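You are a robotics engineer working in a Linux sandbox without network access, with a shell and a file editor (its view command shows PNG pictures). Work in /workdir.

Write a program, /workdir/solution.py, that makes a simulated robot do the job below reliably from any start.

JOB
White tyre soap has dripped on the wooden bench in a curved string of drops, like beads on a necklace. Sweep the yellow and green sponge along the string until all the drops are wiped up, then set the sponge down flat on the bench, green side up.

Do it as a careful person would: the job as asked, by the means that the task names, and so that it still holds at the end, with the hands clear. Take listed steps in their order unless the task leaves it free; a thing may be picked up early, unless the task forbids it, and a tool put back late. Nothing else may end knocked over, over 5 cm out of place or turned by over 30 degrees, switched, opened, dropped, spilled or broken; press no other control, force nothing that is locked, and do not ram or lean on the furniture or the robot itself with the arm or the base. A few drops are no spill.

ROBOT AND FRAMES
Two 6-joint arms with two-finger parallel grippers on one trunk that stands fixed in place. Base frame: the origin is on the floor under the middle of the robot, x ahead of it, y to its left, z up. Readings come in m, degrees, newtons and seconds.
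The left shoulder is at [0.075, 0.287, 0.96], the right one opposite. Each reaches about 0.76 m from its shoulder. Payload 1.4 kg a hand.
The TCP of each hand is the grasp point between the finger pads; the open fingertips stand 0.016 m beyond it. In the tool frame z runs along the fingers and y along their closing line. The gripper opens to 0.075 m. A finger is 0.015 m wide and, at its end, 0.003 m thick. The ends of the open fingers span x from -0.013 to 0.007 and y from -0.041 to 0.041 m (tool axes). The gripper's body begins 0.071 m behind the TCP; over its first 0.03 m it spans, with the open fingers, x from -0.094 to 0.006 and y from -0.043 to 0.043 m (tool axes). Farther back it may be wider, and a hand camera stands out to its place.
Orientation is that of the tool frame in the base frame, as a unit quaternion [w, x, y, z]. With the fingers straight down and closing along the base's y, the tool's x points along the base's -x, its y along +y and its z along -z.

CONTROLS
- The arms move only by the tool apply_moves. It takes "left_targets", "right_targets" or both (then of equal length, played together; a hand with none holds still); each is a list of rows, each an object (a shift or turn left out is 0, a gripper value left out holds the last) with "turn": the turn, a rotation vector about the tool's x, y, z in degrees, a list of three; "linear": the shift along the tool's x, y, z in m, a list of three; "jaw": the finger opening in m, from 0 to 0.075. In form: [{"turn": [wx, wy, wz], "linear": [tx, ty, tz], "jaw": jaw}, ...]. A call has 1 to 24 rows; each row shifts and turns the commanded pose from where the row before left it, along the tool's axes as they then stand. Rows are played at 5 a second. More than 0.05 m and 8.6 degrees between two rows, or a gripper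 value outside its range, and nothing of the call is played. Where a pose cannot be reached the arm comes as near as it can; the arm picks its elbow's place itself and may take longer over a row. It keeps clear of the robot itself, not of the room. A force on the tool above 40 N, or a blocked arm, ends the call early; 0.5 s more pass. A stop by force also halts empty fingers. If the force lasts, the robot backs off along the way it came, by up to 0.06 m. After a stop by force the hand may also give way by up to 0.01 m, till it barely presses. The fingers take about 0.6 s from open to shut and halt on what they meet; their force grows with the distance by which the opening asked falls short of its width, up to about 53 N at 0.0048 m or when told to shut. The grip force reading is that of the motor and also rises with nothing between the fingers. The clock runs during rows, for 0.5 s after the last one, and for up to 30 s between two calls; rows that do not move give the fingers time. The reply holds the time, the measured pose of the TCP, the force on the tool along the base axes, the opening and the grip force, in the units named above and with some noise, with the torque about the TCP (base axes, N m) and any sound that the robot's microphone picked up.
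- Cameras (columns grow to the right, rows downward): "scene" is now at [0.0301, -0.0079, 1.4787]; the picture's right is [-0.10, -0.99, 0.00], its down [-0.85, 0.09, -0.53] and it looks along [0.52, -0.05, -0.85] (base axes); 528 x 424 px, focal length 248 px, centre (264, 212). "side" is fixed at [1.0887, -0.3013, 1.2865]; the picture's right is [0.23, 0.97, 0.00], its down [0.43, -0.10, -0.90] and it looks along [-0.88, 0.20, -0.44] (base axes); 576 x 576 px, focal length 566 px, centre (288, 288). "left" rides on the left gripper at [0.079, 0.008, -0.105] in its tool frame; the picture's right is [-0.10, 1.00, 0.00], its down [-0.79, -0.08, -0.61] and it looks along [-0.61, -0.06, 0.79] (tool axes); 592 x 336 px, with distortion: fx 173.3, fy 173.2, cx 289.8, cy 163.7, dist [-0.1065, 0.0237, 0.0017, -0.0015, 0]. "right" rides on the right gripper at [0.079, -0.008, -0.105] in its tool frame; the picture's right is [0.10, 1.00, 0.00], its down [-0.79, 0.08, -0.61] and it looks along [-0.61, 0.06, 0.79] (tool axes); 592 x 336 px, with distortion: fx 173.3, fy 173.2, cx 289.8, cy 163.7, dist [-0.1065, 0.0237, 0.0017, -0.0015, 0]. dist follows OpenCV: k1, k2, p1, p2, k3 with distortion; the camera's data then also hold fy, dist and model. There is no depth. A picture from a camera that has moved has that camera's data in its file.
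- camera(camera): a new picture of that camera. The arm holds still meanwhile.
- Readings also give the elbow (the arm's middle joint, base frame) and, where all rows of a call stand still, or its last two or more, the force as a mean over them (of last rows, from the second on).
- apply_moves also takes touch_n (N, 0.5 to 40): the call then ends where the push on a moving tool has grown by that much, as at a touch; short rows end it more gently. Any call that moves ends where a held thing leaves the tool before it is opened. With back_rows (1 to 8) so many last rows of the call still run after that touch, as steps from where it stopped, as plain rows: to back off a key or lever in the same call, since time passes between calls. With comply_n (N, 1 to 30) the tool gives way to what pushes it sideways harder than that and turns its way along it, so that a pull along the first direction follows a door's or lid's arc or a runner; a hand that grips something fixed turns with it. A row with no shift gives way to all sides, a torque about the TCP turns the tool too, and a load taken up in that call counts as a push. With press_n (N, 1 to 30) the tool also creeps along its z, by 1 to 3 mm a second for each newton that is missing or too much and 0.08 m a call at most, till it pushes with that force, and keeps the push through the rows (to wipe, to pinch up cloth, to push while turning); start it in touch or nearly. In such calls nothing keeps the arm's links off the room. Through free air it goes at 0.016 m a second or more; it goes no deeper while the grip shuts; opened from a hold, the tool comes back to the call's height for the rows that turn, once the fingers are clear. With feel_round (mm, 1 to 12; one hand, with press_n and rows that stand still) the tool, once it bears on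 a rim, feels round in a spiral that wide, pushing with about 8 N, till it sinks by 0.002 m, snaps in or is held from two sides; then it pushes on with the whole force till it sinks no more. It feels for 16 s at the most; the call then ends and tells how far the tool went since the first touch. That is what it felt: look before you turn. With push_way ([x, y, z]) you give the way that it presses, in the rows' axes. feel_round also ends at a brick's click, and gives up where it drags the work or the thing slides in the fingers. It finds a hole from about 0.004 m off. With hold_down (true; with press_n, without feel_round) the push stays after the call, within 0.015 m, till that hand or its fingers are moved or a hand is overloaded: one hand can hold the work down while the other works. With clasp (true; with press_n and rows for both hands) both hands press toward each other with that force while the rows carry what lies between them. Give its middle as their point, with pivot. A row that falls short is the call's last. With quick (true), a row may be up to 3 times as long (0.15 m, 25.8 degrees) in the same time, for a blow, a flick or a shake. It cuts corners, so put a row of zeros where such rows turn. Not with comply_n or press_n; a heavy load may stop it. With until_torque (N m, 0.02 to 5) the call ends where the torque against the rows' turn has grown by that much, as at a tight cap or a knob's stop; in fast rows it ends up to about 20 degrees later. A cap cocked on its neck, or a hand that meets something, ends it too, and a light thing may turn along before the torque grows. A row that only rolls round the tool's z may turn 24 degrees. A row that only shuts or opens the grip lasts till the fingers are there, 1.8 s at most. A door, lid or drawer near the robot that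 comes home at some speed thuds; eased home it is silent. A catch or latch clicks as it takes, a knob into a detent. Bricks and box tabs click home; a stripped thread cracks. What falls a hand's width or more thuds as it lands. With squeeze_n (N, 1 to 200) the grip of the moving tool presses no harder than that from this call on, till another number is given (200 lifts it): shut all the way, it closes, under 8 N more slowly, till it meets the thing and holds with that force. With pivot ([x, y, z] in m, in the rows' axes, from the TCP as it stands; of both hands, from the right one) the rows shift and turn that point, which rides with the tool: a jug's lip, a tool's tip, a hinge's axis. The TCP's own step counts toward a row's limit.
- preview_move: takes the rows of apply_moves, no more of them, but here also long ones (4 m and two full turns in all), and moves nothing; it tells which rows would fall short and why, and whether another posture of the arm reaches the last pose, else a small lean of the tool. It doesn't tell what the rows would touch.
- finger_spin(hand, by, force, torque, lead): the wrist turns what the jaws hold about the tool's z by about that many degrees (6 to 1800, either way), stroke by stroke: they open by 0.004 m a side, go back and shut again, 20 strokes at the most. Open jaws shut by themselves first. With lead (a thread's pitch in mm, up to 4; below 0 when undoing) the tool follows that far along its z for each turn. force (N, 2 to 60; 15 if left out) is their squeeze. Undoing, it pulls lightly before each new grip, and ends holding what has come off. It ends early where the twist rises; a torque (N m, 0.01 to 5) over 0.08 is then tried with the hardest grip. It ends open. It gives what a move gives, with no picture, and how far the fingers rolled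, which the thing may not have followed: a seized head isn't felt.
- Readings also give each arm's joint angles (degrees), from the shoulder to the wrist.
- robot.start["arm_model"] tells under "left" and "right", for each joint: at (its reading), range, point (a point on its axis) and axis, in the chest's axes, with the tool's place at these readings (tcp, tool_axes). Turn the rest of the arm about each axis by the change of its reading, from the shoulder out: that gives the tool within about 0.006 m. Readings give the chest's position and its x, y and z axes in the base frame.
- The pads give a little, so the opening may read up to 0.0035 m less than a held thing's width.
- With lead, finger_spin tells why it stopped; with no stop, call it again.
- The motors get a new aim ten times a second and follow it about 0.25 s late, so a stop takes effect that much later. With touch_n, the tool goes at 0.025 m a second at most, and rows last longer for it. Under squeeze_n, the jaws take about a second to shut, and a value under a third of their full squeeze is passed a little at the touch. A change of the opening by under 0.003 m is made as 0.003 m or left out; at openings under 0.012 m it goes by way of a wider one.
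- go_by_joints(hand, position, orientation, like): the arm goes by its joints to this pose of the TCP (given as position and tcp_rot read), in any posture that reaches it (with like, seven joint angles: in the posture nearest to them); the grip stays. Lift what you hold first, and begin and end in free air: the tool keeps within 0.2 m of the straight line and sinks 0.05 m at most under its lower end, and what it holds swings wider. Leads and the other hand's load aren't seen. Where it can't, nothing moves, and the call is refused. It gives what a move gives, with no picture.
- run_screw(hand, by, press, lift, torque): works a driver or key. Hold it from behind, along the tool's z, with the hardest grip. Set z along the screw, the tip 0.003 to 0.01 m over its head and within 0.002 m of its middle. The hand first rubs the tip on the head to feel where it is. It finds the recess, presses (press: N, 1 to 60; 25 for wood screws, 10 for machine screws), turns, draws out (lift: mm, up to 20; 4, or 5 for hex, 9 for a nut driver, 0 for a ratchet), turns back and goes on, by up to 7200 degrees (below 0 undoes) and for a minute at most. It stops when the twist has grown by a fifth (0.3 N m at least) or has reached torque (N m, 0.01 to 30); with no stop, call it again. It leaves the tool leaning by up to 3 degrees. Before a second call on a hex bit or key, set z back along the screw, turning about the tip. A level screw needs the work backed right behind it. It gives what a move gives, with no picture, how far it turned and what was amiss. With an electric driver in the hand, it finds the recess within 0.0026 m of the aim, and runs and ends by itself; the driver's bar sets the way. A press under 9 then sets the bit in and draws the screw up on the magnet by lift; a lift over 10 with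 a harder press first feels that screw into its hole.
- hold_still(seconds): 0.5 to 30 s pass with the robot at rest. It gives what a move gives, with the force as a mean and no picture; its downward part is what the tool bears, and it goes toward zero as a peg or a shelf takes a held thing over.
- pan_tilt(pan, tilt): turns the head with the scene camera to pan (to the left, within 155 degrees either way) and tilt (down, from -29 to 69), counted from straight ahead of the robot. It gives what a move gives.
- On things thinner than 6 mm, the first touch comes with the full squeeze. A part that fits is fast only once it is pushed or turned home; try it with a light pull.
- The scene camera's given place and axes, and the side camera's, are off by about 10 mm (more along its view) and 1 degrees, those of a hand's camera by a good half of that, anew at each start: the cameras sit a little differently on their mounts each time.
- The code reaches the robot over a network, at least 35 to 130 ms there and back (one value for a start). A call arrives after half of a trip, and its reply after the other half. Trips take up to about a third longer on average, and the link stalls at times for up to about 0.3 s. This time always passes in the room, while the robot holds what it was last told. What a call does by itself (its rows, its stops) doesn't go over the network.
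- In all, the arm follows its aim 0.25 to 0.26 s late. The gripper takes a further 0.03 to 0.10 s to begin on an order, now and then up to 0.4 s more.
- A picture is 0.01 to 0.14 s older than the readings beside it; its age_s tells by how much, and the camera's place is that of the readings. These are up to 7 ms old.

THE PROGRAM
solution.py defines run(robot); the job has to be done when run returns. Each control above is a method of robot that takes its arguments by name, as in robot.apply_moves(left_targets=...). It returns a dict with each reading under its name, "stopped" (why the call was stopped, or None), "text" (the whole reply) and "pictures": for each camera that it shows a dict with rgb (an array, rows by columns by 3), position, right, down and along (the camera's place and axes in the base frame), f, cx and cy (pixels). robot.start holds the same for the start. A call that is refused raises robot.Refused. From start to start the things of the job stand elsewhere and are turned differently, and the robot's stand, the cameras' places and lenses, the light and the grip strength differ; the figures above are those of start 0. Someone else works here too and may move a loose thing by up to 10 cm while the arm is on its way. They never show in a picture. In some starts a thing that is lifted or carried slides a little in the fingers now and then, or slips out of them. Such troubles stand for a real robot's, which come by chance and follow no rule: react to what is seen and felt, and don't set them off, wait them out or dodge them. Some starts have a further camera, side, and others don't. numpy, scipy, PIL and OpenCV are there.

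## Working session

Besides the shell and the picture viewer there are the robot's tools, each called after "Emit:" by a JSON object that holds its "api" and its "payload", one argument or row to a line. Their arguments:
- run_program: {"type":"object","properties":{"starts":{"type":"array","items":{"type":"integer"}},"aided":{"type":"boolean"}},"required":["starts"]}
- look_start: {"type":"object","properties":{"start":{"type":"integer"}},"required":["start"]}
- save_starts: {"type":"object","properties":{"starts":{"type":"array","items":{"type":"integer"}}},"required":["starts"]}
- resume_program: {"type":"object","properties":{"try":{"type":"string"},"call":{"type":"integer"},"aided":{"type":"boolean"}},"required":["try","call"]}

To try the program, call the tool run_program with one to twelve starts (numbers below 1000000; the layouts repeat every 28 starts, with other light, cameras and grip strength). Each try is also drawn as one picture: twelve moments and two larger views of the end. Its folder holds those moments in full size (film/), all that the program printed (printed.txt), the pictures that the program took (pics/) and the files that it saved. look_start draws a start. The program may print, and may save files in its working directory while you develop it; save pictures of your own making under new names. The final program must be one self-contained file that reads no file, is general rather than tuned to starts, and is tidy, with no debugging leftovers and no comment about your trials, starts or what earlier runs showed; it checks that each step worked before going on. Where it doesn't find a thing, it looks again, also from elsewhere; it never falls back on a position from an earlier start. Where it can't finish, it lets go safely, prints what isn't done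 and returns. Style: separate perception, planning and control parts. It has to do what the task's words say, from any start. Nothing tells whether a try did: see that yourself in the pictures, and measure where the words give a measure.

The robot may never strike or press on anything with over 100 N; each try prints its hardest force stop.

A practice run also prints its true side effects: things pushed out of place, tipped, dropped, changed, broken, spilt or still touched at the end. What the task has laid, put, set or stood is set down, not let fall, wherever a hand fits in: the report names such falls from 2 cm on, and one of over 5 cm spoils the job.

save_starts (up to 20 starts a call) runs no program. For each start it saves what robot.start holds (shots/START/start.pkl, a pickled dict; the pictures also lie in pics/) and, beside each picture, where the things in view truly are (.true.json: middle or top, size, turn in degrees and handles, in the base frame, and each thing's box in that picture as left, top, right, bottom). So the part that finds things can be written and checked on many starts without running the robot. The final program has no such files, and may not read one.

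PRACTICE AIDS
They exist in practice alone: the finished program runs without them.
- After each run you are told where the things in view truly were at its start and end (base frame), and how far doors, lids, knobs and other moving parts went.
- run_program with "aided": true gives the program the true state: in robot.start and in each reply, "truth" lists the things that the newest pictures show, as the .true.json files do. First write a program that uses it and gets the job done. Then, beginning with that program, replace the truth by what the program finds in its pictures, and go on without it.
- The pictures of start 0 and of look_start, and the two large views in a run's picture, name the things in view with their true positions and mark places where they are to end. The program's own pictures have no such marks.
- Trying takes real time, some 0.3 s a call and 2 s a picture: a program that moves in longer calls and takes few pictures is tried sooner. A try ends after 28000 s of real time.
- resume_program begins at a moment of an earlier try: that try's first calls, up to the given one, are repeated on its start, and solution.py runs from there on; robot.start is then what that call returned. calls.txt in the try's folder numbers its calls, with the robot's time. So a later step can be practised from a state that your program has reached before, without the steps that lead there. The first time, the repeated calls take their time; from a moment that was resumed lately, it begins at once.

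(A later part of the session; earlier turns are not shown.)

```bash
cd /workdir && cat src/c_plan.py
```

```text
# ------------------------------------------------------------------------------- planning

TIP_HEIGHT = 0.010          # of the fingertips over the bench while they hold the sponge
CARRY_HEIGHT = 0.025
NEAR_LOOK, FAR_LOOK = 0.040, 0.085      # how far over the grasp the hand stops to look
WITHDRAWAL = 0.07           # how far the open fingers slide back to leave the sponge
OVERRUN = 0.060             # how far a sweep runs past the string's ends
PITCHES = np.radians(np.arange(-15, 41, 5))
LEANS = np.radians([0, 5, -5, 10, -10, 15, -15, 20, -20, 25, -25])
FETCH_COST = 4.0            # of having to lay the sponge elsewhere before the sweep
LOW_HAND_POINTS = np.array([[0.0, -0.041, 0.016], [0.0, 0.041, 0.016], [0.095, 0.0, -0.095],
                            [-0.094, -0.043, -0.071], [-0.094, 0.043, -0.071]])


class Kinematics:
    """One arm's joint angles for a pose and back, from the model that the robot gives."""

    def __init__(self, model, chest):
        real = [i for i, axis in enumerate(model["axis"]) if np.linalg.norm(axis) > 0.5]
        self.at = np.radians(model["at"])[real]
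        self.limits = np.radians(model["range"])[real]
        self.points = np.array(model["point"])[real] + chest
        self.axes = np.array([np.array(model["axis"][i]) / np.linalg.norm(model["axis"][i]) for i in real])
        self.tcp = np.array(model["tcp"]) + chest
        self.tool = Rotation.from_matrix(np.array(model["tool_axes"]).T).as_matrix()
        self.tilt = np.eye(3)       # from the tool's read orientation to its true one

        tcp, self.square, points, axes = self._chain(np.radians([0, 0, 90, 90, 90, 0]))
        wrist = np.array([points[5][0], points[5][1], points[4][2]])
        forearm = points[3] - points[2]
        self.base, self.shoulder = points[0], points[1] - points[0]
        self.upper, self.fore = np.linalg.norm(points[2] - points[1]), np.linalg.norm(forearm)
        self.straight = np.arctan2(forearm[2], forearm[0])
        self.drop, self.wrist = points[3][2] - wrist[2], self.square.T @ (wrist - tcp)
        self.signs = np.sign([axes[0][2], axes[4][0], axes[5][2]])
        self.limits[2, 0] = self.straight + np.radians(14)

    def _chain(self, joints):
        rotation, shift, points, axes = np.eye(3), np.zeros(3), [], []
        for point, axis, angle in zip(self.points, self.axes, joints - self.at):
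            points.append(rotation @ point + shift)
            axes.append(rotation @ axis)
            step = turned(axis * angle)
            shift, rotation = shift + rotation @ (point - step @ point), rotation @ step
        return rotation @ self.tcp + shift, rotation @ self.tool, points, axes

    def pose(self, joints):
        position, rotation = self._chain(joints)[:2]
        return position, self.tilt @ rotation

    def joints(self, pose):
        """The joint angles for a pose; beyond the reach, those of the outstretched arm."""
        rotation = self.tilt.T @ pose[1]
        wrist = pose[0] + rotation @ self.wrist - self.base
        yaw = np.arctan2(wrist[1], wrist[0])
        cos, sin = np.cos(yaw), np.sin(yaw)
        hand = np.array([[cos, sin, 0], [-sin, cos, 0], [0, 0, 1]]) @ rotation @ self.square.T
        pitch, roll = np.arctan2(hand[0, 2], hand[2, 2]), np.arctan2(hand[1, 0], hand[1, 1])
        swing = np.arcsin(np.clip(-hand[1, 2], -1, 1))
        out = np.hypot(wrist[0], wrist[1]) + self.drop * np.sin(pitch) - self.shoulder[0]
        up = wrist[2] + self.drop * np.cos(pitch) - self.shoulder[2]
        cosine = (out ** 2 + up ** 2 - self.upper ** 2 - self.fore ** 2) / (2 * self.upper * self.fore)
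        bend = np.arccos(np.clip(cosine, -1, 1))
        lift = np.arctan2(out, up) - np.arctan2(self.fore * np.sin(bend), self.upper + self.fore * np.cos(bend))
        elbow = bend + self.straight
        return np.array([self.signs[0] * yaw, lift, elbow, np.pi + pitch - lift - elbow,
                         np.pi / 2 + self.signs[1] * swing, self.signs[2] * roll])

    def slack(self, *poses):
        """The least distance of any joint from its limit over these poses, in degrees."""
        joints = np.array([self.joints(pose) for pose in poses])
        return np.degrees(np.minimum(joints - self.limits[:, 0], self.limits[:, 1] - joints).min())

    def outward(self, point):
        """The level direction from the arm's base to a point."""
        return heading(np.arctan2(point[1] - self.base[1], point[0] - self.base[0]))

    def drawn_in(self, pose, slack=1.0):
        """The pose, drawn in toward the arm's base as far as it takes to reach it."""
        poses = ((pose[0] - pull * self.outward(pose[0]), pose[1]) for pull in np.arange(0.0, 0.12, 0.003))
        return next((nearer for nearer in poses if self.slack(nearer) > slack), pose)


def attitude(yaw, pitch, lean=0.0):
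    """Fingers down, pitched toward `yaw`, and leant sideways."""
    return Rotation.from_euler("ZXY", [yaw, lean, -pitch]).as_matrix() @ FINGERS_DOWN


@dataclass
class Hold:
    """How a hand holds the sponge across its width."""

    side: str
    yaw: float
    pitch: float
    lean: float = 0.0

    def pose(self, base, rise=0.0):
        """The tool's pose with the sponge's underside `rise` over `base`."""
        rotation = attitude(self.yaw, self.pitch, self.lean)
        height = max(TIP_HEIGHT, 0.003 + JAW_OPEN / 2 * abs(np.sin(self.lean)))
        return base + (height + rise) * UP - rotation @ FINGERTIPS, rotation

    def resembles(self, other):
        """Whether the same hand comes from the same end of the sponge."""
        return self.side == other.side and abs(wrapped(self.yaw - other.yaw)) < np.pi / 2


def far_look(arm, hold, base):
    return hold.pose(base - 0.04 * arm.outward(base), FAR_LOOK)


def shortfall(value, wanted):
    return max(0.0, wanted - value)


class SoapString:
    """The centre line of the drops, run out a little at both ends."""

    def __init__(self, points, height):
        middle = points.mean(axis=0)
        along = np.linalg.svd(points - middle, full_matrices=False)[2][0]
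        if len(points) < 150:
            along = np.array([0.0, 1.0])
        along = along * np.sign(along[1] or 1.0)
        across = np.array([along[1], -along[0]])
        s, t = (points - middle) @ along, (points - middle) @ across
        curve = np.polyfit(s, t, 3 if np.ptp(s) > 0.1 else 0)
        inset = min(0.015, np.ptp(s) / 2)
        first, last = s.min() + inset, s.max() - inset

        def line(stations):
            offsets = np.polyval(curve, np.clip(stations, first, last))
            flat = middle + np.outer(stations, along) + np.outer(offsets, across)
            return np.column_stack([flat, np.full(len(flat), height)])

        self.points, self.across = points, np.append(across, 0.0)
        self.core = line(np.linspace(first, last, 4))
        self.path = line(np.linspace(first - OVERRUN, last + OVERRUN, 13))

    def aside(self, points):
        """How far across the centre line these points lie, on average."""
        nearest = np.linalg.norm(points[:, None] - self.path[None, :, :2], axis=2).argmin(axis=1)
        return np.mean((points - self.path[nearest, :2]) @ self.across[:2])

    def distance(self, points):
        """From each point to the nearest soap."""
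        gaps = np.atleast_2d(points)[:, None, :2] - self.points[None, ::5]
        return np.linalg.norm(gaps, axis=2).min(axis=1)


class Planner:
    """Chooses holds and places. Its plans come with a cost; the lowest is taken."""

    def __init__(self, arms, bench, string, offset):
        self.arms, self.bench, self.string = arms, bench, string
        self.offset = offset        # from the head camera's places to the arms'
        self.sweeps = {(side, pitch): self.sweep(side, pitch) for side in arms for pitch in PITCHES}

    def sweep(self, side, pitch):
        """(cost, hold) for sweeping the string at that pitch, the sponge lying across it; or None."""
        arm, plans = self.arms[side], []
        square = np.arctan2(self.string.across[1], self.string.across[0])
        for skew in np.arange(-50, 51, 10):
            hold = Hold(side, square + np.radians(skew), pitch)
            slack = arm.slack(*[hold.pose(base + self.offset, 0.01) for base in self.string.core])
            if slack > 2:
                plans.append(((skew / 30) ** 2 + (shortfall(slack, 25) / 12) ** 2
                              + ((np.degrees(pitch) - 18) / 12) ** 2, hold))
        return cheapest(plans)

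    def _crowding(self, pose):
        """A cost for low parts of the hand that come near other things."""
        points = pose[0] + LOW_HAND_POINTS @ pose[1].T
        low = points[points[:, 2] < self.string.core[0, 2] + 0.085]
        return sum((shortfall(gap, 0.02) / 0.02) ** 2 for gap in self.bench.clearance(low - self.offset))

    def grasp_cost(self, hold, base, least_slack=3.0):
        """The cost of taking the sponge at `base` with that hold, or None out of reach."""
        arm, pose = self.arms[hold.side], hold.pose(base)
        slack = arm.slack(pose, hold.pose(base, NEAR_LOOK), far_look(arm, hold, base))
        if slack < least_slack:
            return None
        return (shortfall(slack, 15) / 8) ** 2 + (np.degrees(hold.lean) / 5) ** 2 + self._crowding(pose)

    def laying_cost(self, hold, base):
        """The cost of laying the sponge at `base` and withdrawing from it, or None out of reach."""
        costs = [self.grasp_cost(hold, place) for place in (base, base - WITHDRAWAL * heading(hold.yaw))]
        return None if None in costs else max(costs)

    def sweeps_with(self, hold):
        """The hold for sweeping that this one can be turned into, or None."""
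        plan = self.sweeps[hold.side, hold.pitch]
        best = cheapest(self.sweeps.values())
        return plan[1] if plan and not hold.lean and plan[0] < best[0] + 6 else None

    def grasp(self, sponge, begun=None):
        """The hold to take the sponge with: one that can sweep, else one that can fetch it.

        A hold like the one `begun` is preferred.
        """
        best_sweep = cheapest(self.sweeps.values())
        if best_sweep is None:
            raise Setback("neither arm reaches the whole string of drops")
        plans = []
        for side, yaw, pitch, lean in product(self.arms, (sponge.yaw, sponge.yaw + np.pi), PITCHES, LEANS):
            hold = Hold(side, yaw, pitch, lean)
            cost = self.grasp_cost(hold, sponge.base)
            if cost is None:
                continue
            if self.sweeps_with(hold):
                cost += self.sweeps[side, pitch][0] - best_sweep[0]
            else:
                cost += FETCH_COST + ((np.degrees(pitch) - 15) / 20) ** 2
            plans.append((cost - (3 if begun and hold.resembles(begun) else 0), hold))
        if not plans:
            raise Setback("the sponge is out of reach")
        return cheapest(plans)[1]

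    def _places(self, height, room):
        """Places with that much bare wood round them, in the arms' frame."""
        cells = self.bench.cells[::5, ::5].reshape(-1, 2)
        cells = cells[(self.bench.room(cells) > room) & (cells[:, 0] < self.string.points[:, 0].max() + 0.06)]
        return np.column_stack([cells, np.full(len(cells), height)]) + self.offset

    def handover(self, hold, start):
        """(hold, base) at which to lay the sponge down, so that it can be taken for the sweep."""
        taker = cheapest(self.sweeps.values())[1]
        places = self._places(start[2] - self.offset[2], 0.065)
        gaps = self.string.distance(places - self.offset)
        plans = []
        for base in places[(gaps > 0.07) & (gaps < 0.12)]:
            outward = self.arms[taker.side].outward(base)
            for skew in (0, -25, 25):
                yaw = np.arctan2(outward[1], outward[0]) + np.radians(skew)
                taking = self.grasp_cost(replace(taker, yaw=yaw), base)
                if taking is None:
                    continue
                for giver in (replace(hold, yaw=yaw, lean=0.0), replace(hold, yaw=yaw + np.pi, lean=0.0)):
                    giving = self.laying_cost(giver, base)
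                    if giving is not None:
                        plans.append((2 * taking + giving + 4 * np.linalg.norm(base - start), giver, base))
        plan = cheapest(plans)
        if plan is None:
            raise Setback("no free place that both grasps reach")
        return plan[1:]

    def resting_place(self, hold, height):
        """(hold, base) on the arm's own side of the string, where it leaves the string in view."""
        sign, arm = SIDES[hold.side], self.arms[hold.side]
        end = max(self.string.core + self.offset, key=lambda point: sign * point[1])
        places = self._places(height - self.offset[2], 0.07)
        plans = []
        for base in places[np.abs(sign * (places[:, 1] - end[1]) - 0.2) < 0.06]:
            outward = arm.outward(base)
            resting = replace(hold, yaw=np.arctan2(outward[1], outward[0]))
            cost = self.laying_cost(resting, base)
            if cost is not None:
                cost += 10 * np.linalg.norm(base - end - [0.0, 0.17 * sign, 0.0])
                plans.append((cost + 20 * shortfall(self.bench.room(base - self.offset)[0], 0.10), resting, base))
        plan = cheapest(plans)
        if plan is None:
            raise Setback("no free place to set the sponge down")
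        return plan[1:]


def cheapest(plans):
    return min((plan for plan in plans if plan is not None), key=lambda plan: plan[0], default=None)


def carry_path(arm, first, last, start, goal):
    """Poses that take the sponge, level and low, from one hold and place to another."""
    rolls = [arm.joints(hold.pose(base))[5] * arm.signs[2] + np.arctan2(*arm.outward(base)[1::-1])
             for hold, base in ((first, start), (last, goal))]
    turn = wrapped(last.yaw - first.yaw - (rolls[1] - rolls[0])) + rolls[1] - rolls[0]
    count = 2 + int(max(np.linalg.norm(goal - start) / 0.03, abs(turn) / 0.12))
    lean, way = last.lean - first.lean, goal - start
    return [arm.drawn_in(replace(first, yaw=first.yaw + share * turn, lean=first.lean + share * lean)
                         .pose(start + share * way, CARRY_HEIGHT))
            for share in np.linspace(0, 1, count)]
```

```bash
cd /workdir && cat src/d_ctrl.py; cat dev/build.sh dev/wrap.py dev/maps.py
```

```text
# -------------------------------------------------------------------------------- control

MAX_ROWS = 24
LEAST_GRIP = 1.5            # newtons; less means that the fingers are empty
PRESS_DEPTH = 0.018         # how far the aim lies under the bench in a sweep; the soft arm makes it a push
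SETTING_DEPTH = 0.007       # the same when the sponge is set down
LANES = (0.0, 0.0, -0.016, -0.016, 0.0, 0.016, 0.016, 0.0, 0.0)     # one round of passes
HEAD_POSES = ((0, 55), (25, 60), (-25, 60), (0, 69), (0, 40))       # pan and tilt in degrees
MAX_ROUNDS, MAX_ATTEMPTS = 4, 12


class Link:
    """The robot and its newest readings."""

    def __init__(self, robot):
        self.robot, self.readings = robot, dict(robot.start)

    def call(self, control, **arguments):
        try:
            reply = getattr(self.robot, control)(**arguments)
        except self.robot.Refused as refusal:
            raise Setback(f"{control} was refused: {refusal}") from refusal
        self.readings.update(reply)
        return reply

    def picture(self, camera):
        return self.call("camera", camera=camera)["pictures"][camera]


class Arm:
    """One arm. It keeps track of the pose that the motors aim at, which the soft joints trail."""

    def __init__(self, link, side):
        self.link, self.side = link, side
        self.model = Kinematics(link.readings["arm_model"][side], np.array(link.readings["chest position"]))
        self._command = self.reading
        self.camera_shift = None

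    @property
    def reading(self):
        w, x, y, z = self.link.readings[f"{self.side}_tcp_rot"]
        return np.array(self.link.readings[f"{self.side}_position"]), Rotation.from_quat([x, y, z, w]).as_matrix()

    @property
    def position(self):
        return self.reading[0]

    @property
    def aim(self):
        return self._command[0], self.model.tilt @ self._command[1]

    @property
    def is_open(self):
        return self.link.readings[f"{self.side}_opening"] > JAW_OPEN - 0.002

    @property
    def holds(self):
        return not self.is_open and self.link.readings[f"{self.side}_grip_force"] > LEAST_GRIP

    def view(self):
        """A picture from the hand's camera, which is calibrated as soon as the fingers stand out."""
        picture = self.link.picture(self.side)
        if self.camera_shift is None and self.is_open:
            self.camera_shift = find_camera_shift(View(picture), self.reading)
        return View(picture, 0.0 if self.camera_shift is None else self.reading[1] @ self.camera_shift)

    def _play(self, rows):
        """Play rows; returns why they were stopped, or None."""
        stopped = self.link.call("apply_moves", **{f"{self.side}_targets": rows})["stopped"]
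        if stopped:
            self._command = self.reading
        return stopped

    def _divided(self, poses, step):
        """Straight ways from pose to pose, in steps that neither tool nor joints take too fast."""
        way = [self.aim]
        for pose in poses:
            position, rotation = way[-1]
            shift, turn = pose[0] - position, turn_between(rotation, pose[1])
            swing = np.abs(self.model.joints(pose) - self.model.joints(way[-1]))[:3].max()
            count = 1 + int(max(np.linalg.norm(shift) / step, 0.2 * swing / step, np.linalg.norm(turn) / 0.12))
            way += [(position + shift * n / count, rotation @ turned(turn * n / count)) for n in range(1, count + 1)]
        return way[1:]

    def _row(self, pose):
        """The row that takes the aim on to this pose."""
        position, rotation = self._command
        self._command = pose[0], self.model.tilt.T @ pose[1]
        return {"linear": (rotation.T @ (pose[0] - position)).tolist(),
                "turn": np.degrees(turn_between(rotation, self._command[1])).tolist()}

    def follow(self, poses, step=0.03):
        """Move through these poses, by `step` a row at most."""
        way = self._divided(poses, step)
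        while way:
            part, way = way[:MAX_ROWS], way[MAX_ROWS:]
            stopped = self._play([self._row(pose) for pose in part])
            if stopped and "left the tool" in stopped and self.holds:
                # The soft sponge only shifted in the grip: go on from where the arm halted.
                reached = np.argmin([gap_between(self.aim, pose) for pose in part])
                way = self._divided(part[reached + 1:] + way, step)
            elif stopped:
                raise Setback(stopped)

    def glide(self, poses, step=0.03):
        """Follow poses through free air, and check that the arm has got there."""
        self.follow(poses, step)
        if gap_between(self.reading, self._command) > 0.04:
            self._command = self.reading
            raise Setback(f"the {self.side} arm fell short of its aim")

    def travel(self, pose):
        """Go to a pose with all joints turning evenly, no lower than the way's ends."""
        first, last = self.model.joints(self.aim), self.model.joints(pose)
        floor = [-np.inf, -np.inf, min(self.aim[0][2], pose[0][2])]
        count = 1 + int(max(np.abs(last - first).max() / 0.1, np.linalg.norm(pose[0] - self.aim[0]) / 0.025))
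        way = [self.model.pose(first + (last - first) * n / count) for n in range(1, count)]
        self.glide([(np.maximum(position, floor), rotation) for position, rotation in way] + [pose], 0.04)

    def rise(self, height):
        """Go up to that height, drawing the hand in where the arm is too short for it."""
        position, rotation = self.aim
        way = []
        for z in np.arange(position[2] + 0.015, height + 0.01, 0.015):
            way.append(self.model.drawn_in((np.append(position[:2], z), rotation), 3.0))
        self.glide(way, 0.02)

    def lower(self, height):
        """Bring the read height down to this one, making up for the joints' friction."""
        for _ in range(3):
            excess = self.position[2] - height
            if excess > 0.002 and self.aim[0][2] > height - 0.012:
                self.follow([(self.aim[0] - min(0.7 * excess, 0.008) * UP, self.aim[1])], 0.003)

    def lead(self, direction):
        """How far the aim is ahead of the tool in that direction, as a vector."""
        return ((self.aim[0] - self.position) @ direction) * direction

    def set_jaw(self, opening):
        for _ in range(3):
            if not self._play([{"jaw": opening}, {}, {}]):
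                break


class Job:
    """The steps of the job, and what is known of its state."""

    def __init__(self, robot):
        self.link = Link(robot)
        self.arms = {side: Arm(self.link, side) for side in SIDES}
        self.offset = np.zeros(3)       # from the head camera's places to the arms'
        self.bench = self.string = None
        self.stained = np.zeros(BenchMap.SHAPE, bool)       # wherever soap has been seen
        self.lanes, self.rounds, self.bias = [], 0, 0.0     # the passes still due, in this round
        self.wiped = self.laid = False

    def run(self):
        for _ in range(MAX_ATTEMPTS):
            try:
                sponge = self.survey()
                if self.laid and not self.lanes:
                    break
                self.work(sponge)
            except Setback as setback:
                print(f"Setback: {setback}.")
                self.let_go()
        self.report()

    def work(self, seen):
        """Take the sponge, do the wiping that is due if this hold can, and set the sponge down."""
        planner, hold, base = self.take(seen)
        if self.lanes and not planner.sweeps_with(hold):
            hold, base = self.carry(hold, base, *planner.handover(hold, base))
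        else:
            while self.lanes:
                hold, base = self.sweep(hold, base, planner.sweeps_with(hold))
                hold, base = self.carry(hold, base, *planner.resting_place(hold, base[2]))
                self.note_soap(BenchMap(View(self.link.picture("scene")), BENCH_HEIGHT))
                planner = self.planner()
        self.set_down(hold, base)

    def report(self):
        if not self.wiped:
            print("Not done: the drops are not all wiped up.")
        if not self.laid:
            print("Not done: the sponge is not set down flat, green side up.")
        if self.wiped and self.laid:
            print("Done: the drops are wiped up, and the sponge lies flat, green side up.")

    # Looking

    def park(self, arm):
        """Take a hand out of the head camera's way, to where its own camera sees the bench."""
        pose = np.array([0.28, 0.44 * SIDES[arm.side], BENCH_HEIGHT + 0.20]), attitude(0.0, np.radians(15))
        if np.linalg.norm(arm.position - pose[0]) > 0.03:
            arm.rise(BENCH_HEIGHT + 0.11)
            arm.travel(pose)

    def survey(self):
        """Map the bench and find the sponge, from one viewpoint after another."""
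        for arm in self.arms.values():
            self.park(arm)
        for pan, tilt in HEAD_POSES:
            self.link.call("pan_tilt", pan=pan, tilt=tilt)
            view = View(self.link.picture("scene"))
            sponge = find_sponge(view, BENCH_HEIGHT)
            for arm in self.arms.values():
                sponge = sponge or find_sponge(arm.view(), BENCH_HEIGHT, arm.reading)
            self.bench = BenchMap(view, BENCH_HEIGHT, sponge)
            if sponge is not None and (self.stained.any() or self.bench.soap.any()):
                self.note_soap(self.bench)
                return sponge
        self.laid = False
        raise Setback("the sponge is not in sight" if sponge is None else "the drops are not in sight")

    def note_soap(self, bench):
        """Add the soap in view to the string, and call for a round of passes if any is left."""
        drops = bench.soap & bench.near(self.stained, 0.06) if self.stained.any() else bench.string()
        self.stained |= drops
        self.string = SoapString(bench.cells[self.stained], BENCH_HEIGHT)
        left = drops | bench.film(self.stained)
        self.wiped = not self.lanes and not left.any()
        if left.any() and not self.lanes and self.rounds < MAX_ROUNDS:
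            self.lanes, self.rounds = list(LANES), self.rounds + 1
            self.bias += self.string.aside(bench.cells[left])

    def planner(self):
        return Planner({side: arm.model for side, arm in self.arms.items()}, self.bench, self.string, self.offset)

    def calibrate(self, arm):
        """Move the parked hand about till its camera sees the fingertips against bare wood."""
        position, rotation = arm.aim
        for shift in (0.0, 0.04, -0.04, 0.08, -0.08):
            if arm.camera_shift is None:
                if shift:
                    arm.travel((position + [shift, 0.0, -0.03], rotation))
                arm.view()

    def look_closely(self, arm, expected, tolerance):
        """The sponge as the hand camera finds it, provided that it has not been moved."""
        sponge = find_sponge(arm.view(), expected.base[2], arm.reading)
        if sponge is None:
            raise Setback("the hand camera does not see the sponge")
        if (np.linalg.norm((sponge.base - expected.base)[:2]) > tolerance
                or abs(wrapped(sponge.yaw - expected.yaw, np.pi)) > np.radians(15)):
            raise Setback("the sponge is no longer where it was")
        arm.model.tilt = sponge.tilt
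        return sponge

    # Handling the sponge

    def approach(self, seen):
        """Bring a hand over the sponge that the survey saw; returns the sponge and the hold."""
        sponge = replace(seen, base=seen.base + self.offset)
        hold = self.planner().grasp(sponge)
        for _ in range(3):
            arm = self.arms[hold.side]
            for other in self.arms.values():
                if other is not arm:
                    self.park(other)
            if arm.camera_shift is None:
                self.park(arm)
                self.calibrate(arm)
            arm.travel(far_look(arm.model, hold, sponge.base))
            sponge = self.look_closely(arm, replace(seen, base=np.append(seen.base[:2], sponge.base[2])), 0.05)
            self.offset = sponge.base - seen.base
            before, hold = hold, self.planner().grasp(sponge, hold)
            if hold.resembles(before):
                return sponge, hold
        raise Setback("no grasp holds up on a closer look")

    def take(self, seen):
        """Grasp the sponge; returns the planner, the hold and the sponge's base."""
        sponge, hold = self.approach(seen)
        arm, lead = self.arms[hold.side], 0.0
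        for _ in range(5):
            position, rotation = hold.pose(sponge.base, NEAR_LOOK)
            arm.glide([(position + 0.7 * lead, rotation)], 0.012)
            sponge = self.look_closely(arm, sponge, 0.02)
            hold = replace(hold, yaw=hold.yaw + wrapped(sponge.yaw - hold.yaw, np.pi))
            across = heading(hold.yaw + np.pi / 2)
            lead = arm.lead(across)
            if abs((hold.pose(sponge.base, NEAR_LOOK)[0] - arm.position) @ across) < 0.003:
                break
        self.offset = sponge.base - seen.base
        position, rotation = hold.pose(sponge.base)
        self.laid = False
        arm.glide([(position + lead, rotation)], 0.006)
        arm.lower(position[2])
        if not lies_in_place(arm.view(), sponge, arm.reading):
            raise Setback("the sponge is not between the fingers")
        arm.set_jaw(JAW_HOLD)
        self.check_hold(arm)
        return self.planner(), hold, sponge.base

    def check_hold(self, arm):
        if not arm.holds:
            raise Setback("the sponge is not in the grip")

    def carry(self, hold, start, goal_hold, goal):
        arm = self.arms[hold.side]
        arm.glide(carry_path(arm.model, hold, goal_hold, start, goal), 0.025)
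        self.check_hold(arm)
        return goal_hold, goal

    def sweep(self, hold, start, sweeping):
        """Rub the sponge to and fro along the string, ending on the arm's own side."""
        if sweeping is None:
            raise Setback("this hold does not reach the whole string")
        arm, across = self.arms[hold.side], self.string.across
        path = self.string.path + self.offset
        if (SIDES[hold.side] > 0) != (len(self.lanes) % 2 == 1):
            path = path[::-1]
        self.carry(hold, start, sweeping, path[0])
        depth, lead = PRESS_DEPTH + 0.003 * (self.rounds - 1), 0.0
        while self.lanes:
            shift = (self.bias + self.lanes[0]) * across + lead
            arm.follow([arm.model.drawn_in(sweeping.pose(base + shift, -depth)) for base in path], 0.014)
            self.check_hold(arm)
            lead, path, self.lanes = arm.lead(across), path[::-1], self.lanes[1:]
        return sweeping, path[0]

    def set_down(self, hold, base):
        """Press the sponge lightly on the bench, let go, and see that it lies flat."""
        arm = self.arms[hold.side]
        arm.follow([arm.model.drawn_in(hold.pose(base, -SETTING_DEPTH))], 0.006)
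        self.check_hold(arm)
        sponge = find_sponge(self.release(arm), base[2], arm.reading)
        if sponge is None or np.linalg.norm(turn_between(arm.model.tilt, sponge.tilt)) > np.radians(10):
            raise Setback("the sponge is not seen to lie flat")
        self.laid = True

    def release(self, arm):
        """Open the hand and leave the sponge behind; returns the hand camera's view from above.

        The fingers slide out along its sides, since they can snag it when they rise beside it.
        """
        arm.set_jaw(JAW_OPEN)
        position, rotation = arm.aim
        back = heading(np.arctan2(rotation[1, 0], rotation[0, 0]))
        for way in (back, -back, back):
            arm.follow([(position, rotation)], 0.008)
            position = arm.model.drawn_in((position + WITHDRAWAL * way, rotation))[0]
            arm.follow([(position + 0.012 * UP, rotation)], 0.012)
            arm.rise(position[2] + 0.06)
            view = arm.view()
            if not hangs_on_finger(view, arm.reading):
                return view
        raise Setback("the sponge clings to a finger")

    def let_go(self):
        """Put down whatever a hand near the bench may hold, where it is, and park the hands."""
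        for arm in self.arms.values():
            try:
                position, rotation = arm.aim
                height = (position + rotation @ FINGERTIPS)[2] - BENCH_HEIGHT - self.offset[2]
                if arm.holds:
                    arm.follow([(position - (height - TIP_HEIGHT + SETTING_DEPTH) * UP, rotation)], 0.006)
                if not arm.is_open or height < SPONGE_HEIGHT:
                    self.release(arm)
                self.park(arm)
            except Setback as setback:
                print(f"Setback while letting go: {setback}.")


def run(robot):
    Job(robot).run()
#!/bin/bash
cd /workdir
cat src/a_head.py src/b_perc.py src/c_plan.py src/d_ctrl.py > solution.py
[ "$1" = final ] || cat dev/wrap.py >> solution.py
python3 -m py_compile solution.py && echo built


# ---- development wrapper
import pickle as _pickle
np.set_printoptions(precision=4, suppress=True, linewidth=200)
_run = run
_LOG = []
class _Rec:
    def __init__(s, r):
        s._r = r; s.start = r.start; s.Refused = r.Refused; _LOG.append(('start', {}, r.start))
    def __getattr__(s, n):
        def f(**k):
            o = getattr(s._r, n)(**k); _LOG.append((n, k, o)); return o
        return f
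_OUT = open('trace.txt', 'w')
def _p(*a): print(*a, file=_OUT, flush=True)
_print = print
def print(*a, **k):
    _print(*a, **k)
    if 'file' not in k: _print('!!', *a, file=_OUT, flush=True)
_play0 = Arm._play
def _play(self, rows):
    aim = self._command
    st = _play0(self, rows); r = self.link.readings; h = self.side
    _p(f"[{len(_LOG)-1}] {h[0]} n={len(rows)} t={r['clock']} p={self.position} d={(1000*(self.position-aim[0])).round(0)} dr={np.degrees(aim[1]@turn_between(aim[1],self.reading[1])).round(1)} F={r[h+'_ft_force']} op={r[h+'_opening']} g={r[h+'_grip_force']} {(st or '')[:70]}")
    return st
Arm._play = _play
def _d(x):
    if isinstance(x, Hold): return f"Hold({x.side} yaw {np.degrees(wrapped(x.yaw)):.0f} pitch {np.degrees(x.pitch):.0f} lean {np.degrees(x.lean):.0f})"
    if isinstance(x, Sponge): return f"Sponge({x.base} yaw {np.degrees(x.yaw):.1f} tilt {np.degrees(Rotation.from_matrix(x.tilt).as_rotvec()[:2]).round(1)} mis {1000*x.misfit:.2f})"
    if isinstance(x, tuple): return '(' + ', '.join(map(_d, x)) + ')'
    if isinstance(x, np.ndarray) and x.dtype == bool: return f'{x.sum()} cells'
    return str(x)
def _trace(owner, name):
    f = owner[name] if isinstance(owner, dict) else getattr(owner, name)
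    def g(*a, **k):
        try: o = f(*a, **k)
        except Setback as e:
            _p(f'  >> {name} SETBACK {e}'); raise
        _p(f'  >> [{len(_LOG)-1}] {name}: {_d(o)}'); return o
    owner.__setitem__(name, g) if isinstance(owner, dict) else setattr(owner, name, g)
for _n in ('find_sponge', 'find_camera_shift', 'lies_in_place', 'hangs_on_finger'): _trace(globals(), _n)
for _n in ('grasp', 'handover', 'resting_place'): _trace(Planner, _n)
for _n in ('film', 'string'): _trace(BenchMap, _n)
_set_jaw = Arm.set_jaw
def _sj(self, opening):
    _set_jaw(self, opening)
    if opening < JAW_OPEN: self.link.picture(self.side)
Arm.set_jaw = _sj
def run(robot):
    try: _run(_Rec(robot))
    finally: _pickle.dump(_LOG, open('log.pkl', 'wb'))
import sys,pickle,numpy as np
exec(''.join(open('/workdir/src/'+f).read() for f in ['a_head.py','b_perc.py','c_plan.py']))
ims=[]
for run in sys.argv[1:]:
    L=pickle.load(open(run+'/log.pkl','rb'))
    P=[o['pictures']['scene'] for n,k,o in L if n=='camera' and k['camera']=='scene']
    v=View(P[0]); b=BenchMap(v,0.8,find_sponge(v,0.8)); st=b.string(); S=SoapString(b.cells[st],0.8)
    c=((S.core.mean(0)[:2]-b.ORIGIN)/b.CELL).astype(int)
    for j,p in enumerate((P[0],P[-1])):
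        im=np.clip(BenchMap(View(p),0.8).rgb,0,255).astype(np.uint8)[...,::-1].copy()
        Z=2; im=cv2.resize(im,None,fx=Z,fy=Z,interpolation=cv2.INTER_CUBIC)
        if j==0:
            cs,_=cv2.findContours(cv2.resize(st.astype(np.uint8),None,fx=Z,fy=Z,interpolation=0),1,1); cv2.drawContours(im,cs,-1,(255,0,0),1)
            cv2.polylines(im,[(((S.path[:,:2]-b.ORIGIN)/b.CELL+.5)*Z)[:,::-1].astype(np.int32)],False,(0,0,255),1)
        im=np.pad(im,((200,200),(200,200),(0,0)))[200+Z*(c[0]-45):200+Z*(c[0]+55),200+Z*(c[1]-125):200+Z*(c[1]+125)][::-1,::-1].copy()
        cv2.putText(im,run.split('start')[-1],(3,16),0,0.6,(0,255,255),2); ims.append(im)
C=4
while len(ims)%C: ims.append(np.zeros_like(ims[0]))
cv2.imwrite('/workdir/dev/m.png',np.vstack([np.hstack(ims[j:j+C]) for j in range(0,len(ims),C)]))
```

```bash
cd /workdir && ls runs | tail -30; python3 dev/maps.py runs/009_start*; grep -c . runs/009_start*/trace.txt; grep -h '!!' runs/009_start*/trace.txt
```

```text
003_start0
004_start17
005_start17
006_start0
006_start1
006_start17
007_start0
007_start1
007_start10
007_start2
007_start7
007_start8
008_start10
009_start10
009_start11
009_start12
009_start13
009_start14
009_start15
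009_start16
009_start3
009_start4
009_start5
009_start6
009_start9
runs/009_start10/trace.txt:78
runs/009_start11/trace.txt:51
runs/009_start12/trace.txt:51
runs/009_start13/trace.txt:74
runs/009_start14/trace.txt:51
runs/009_start15/trace.txt:52
runs/009_start16/trace.txt:77
runs/009_start3/trace.txt:57
runs/009_start4/trace.txt:51
runs/009_start5/trace.txt:57
runs/009_start6/trace.txt:78
runs/009_start9/trace.txt:80
!! Done: the drops are wiped up, and the sponge lies flat, green side up.
!! Done: the drops are wiped up, and the sponge lies flat, green side up.
!! Done: the drops are wiped up, and the sponge lies flat, green side up.
!! Done: the drops are wiped up, and the sponge lies flat, green side up.
!! Done: the drops are wiped up, and the sponge lies flat, green side up.
!! Done: the drops are wiped up, and the sponge lies flat, green side up.
!! Done: the drops are wiped up, and the sponge lies flat, green side up.
!! Done: the drops are wiped up, and the sponge lies flat, green side up.
!! Done: the drops are wiped up, and the sponge lies flat, green side up.
!! Done: the drops are wiped up, and the sponge lies flat, green side up.
!! Done: the drops are wiped up, and the sponge lies flat, green side up.
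!! Done: the drops are wiped up, and the sponge lies flat, green side up.
```

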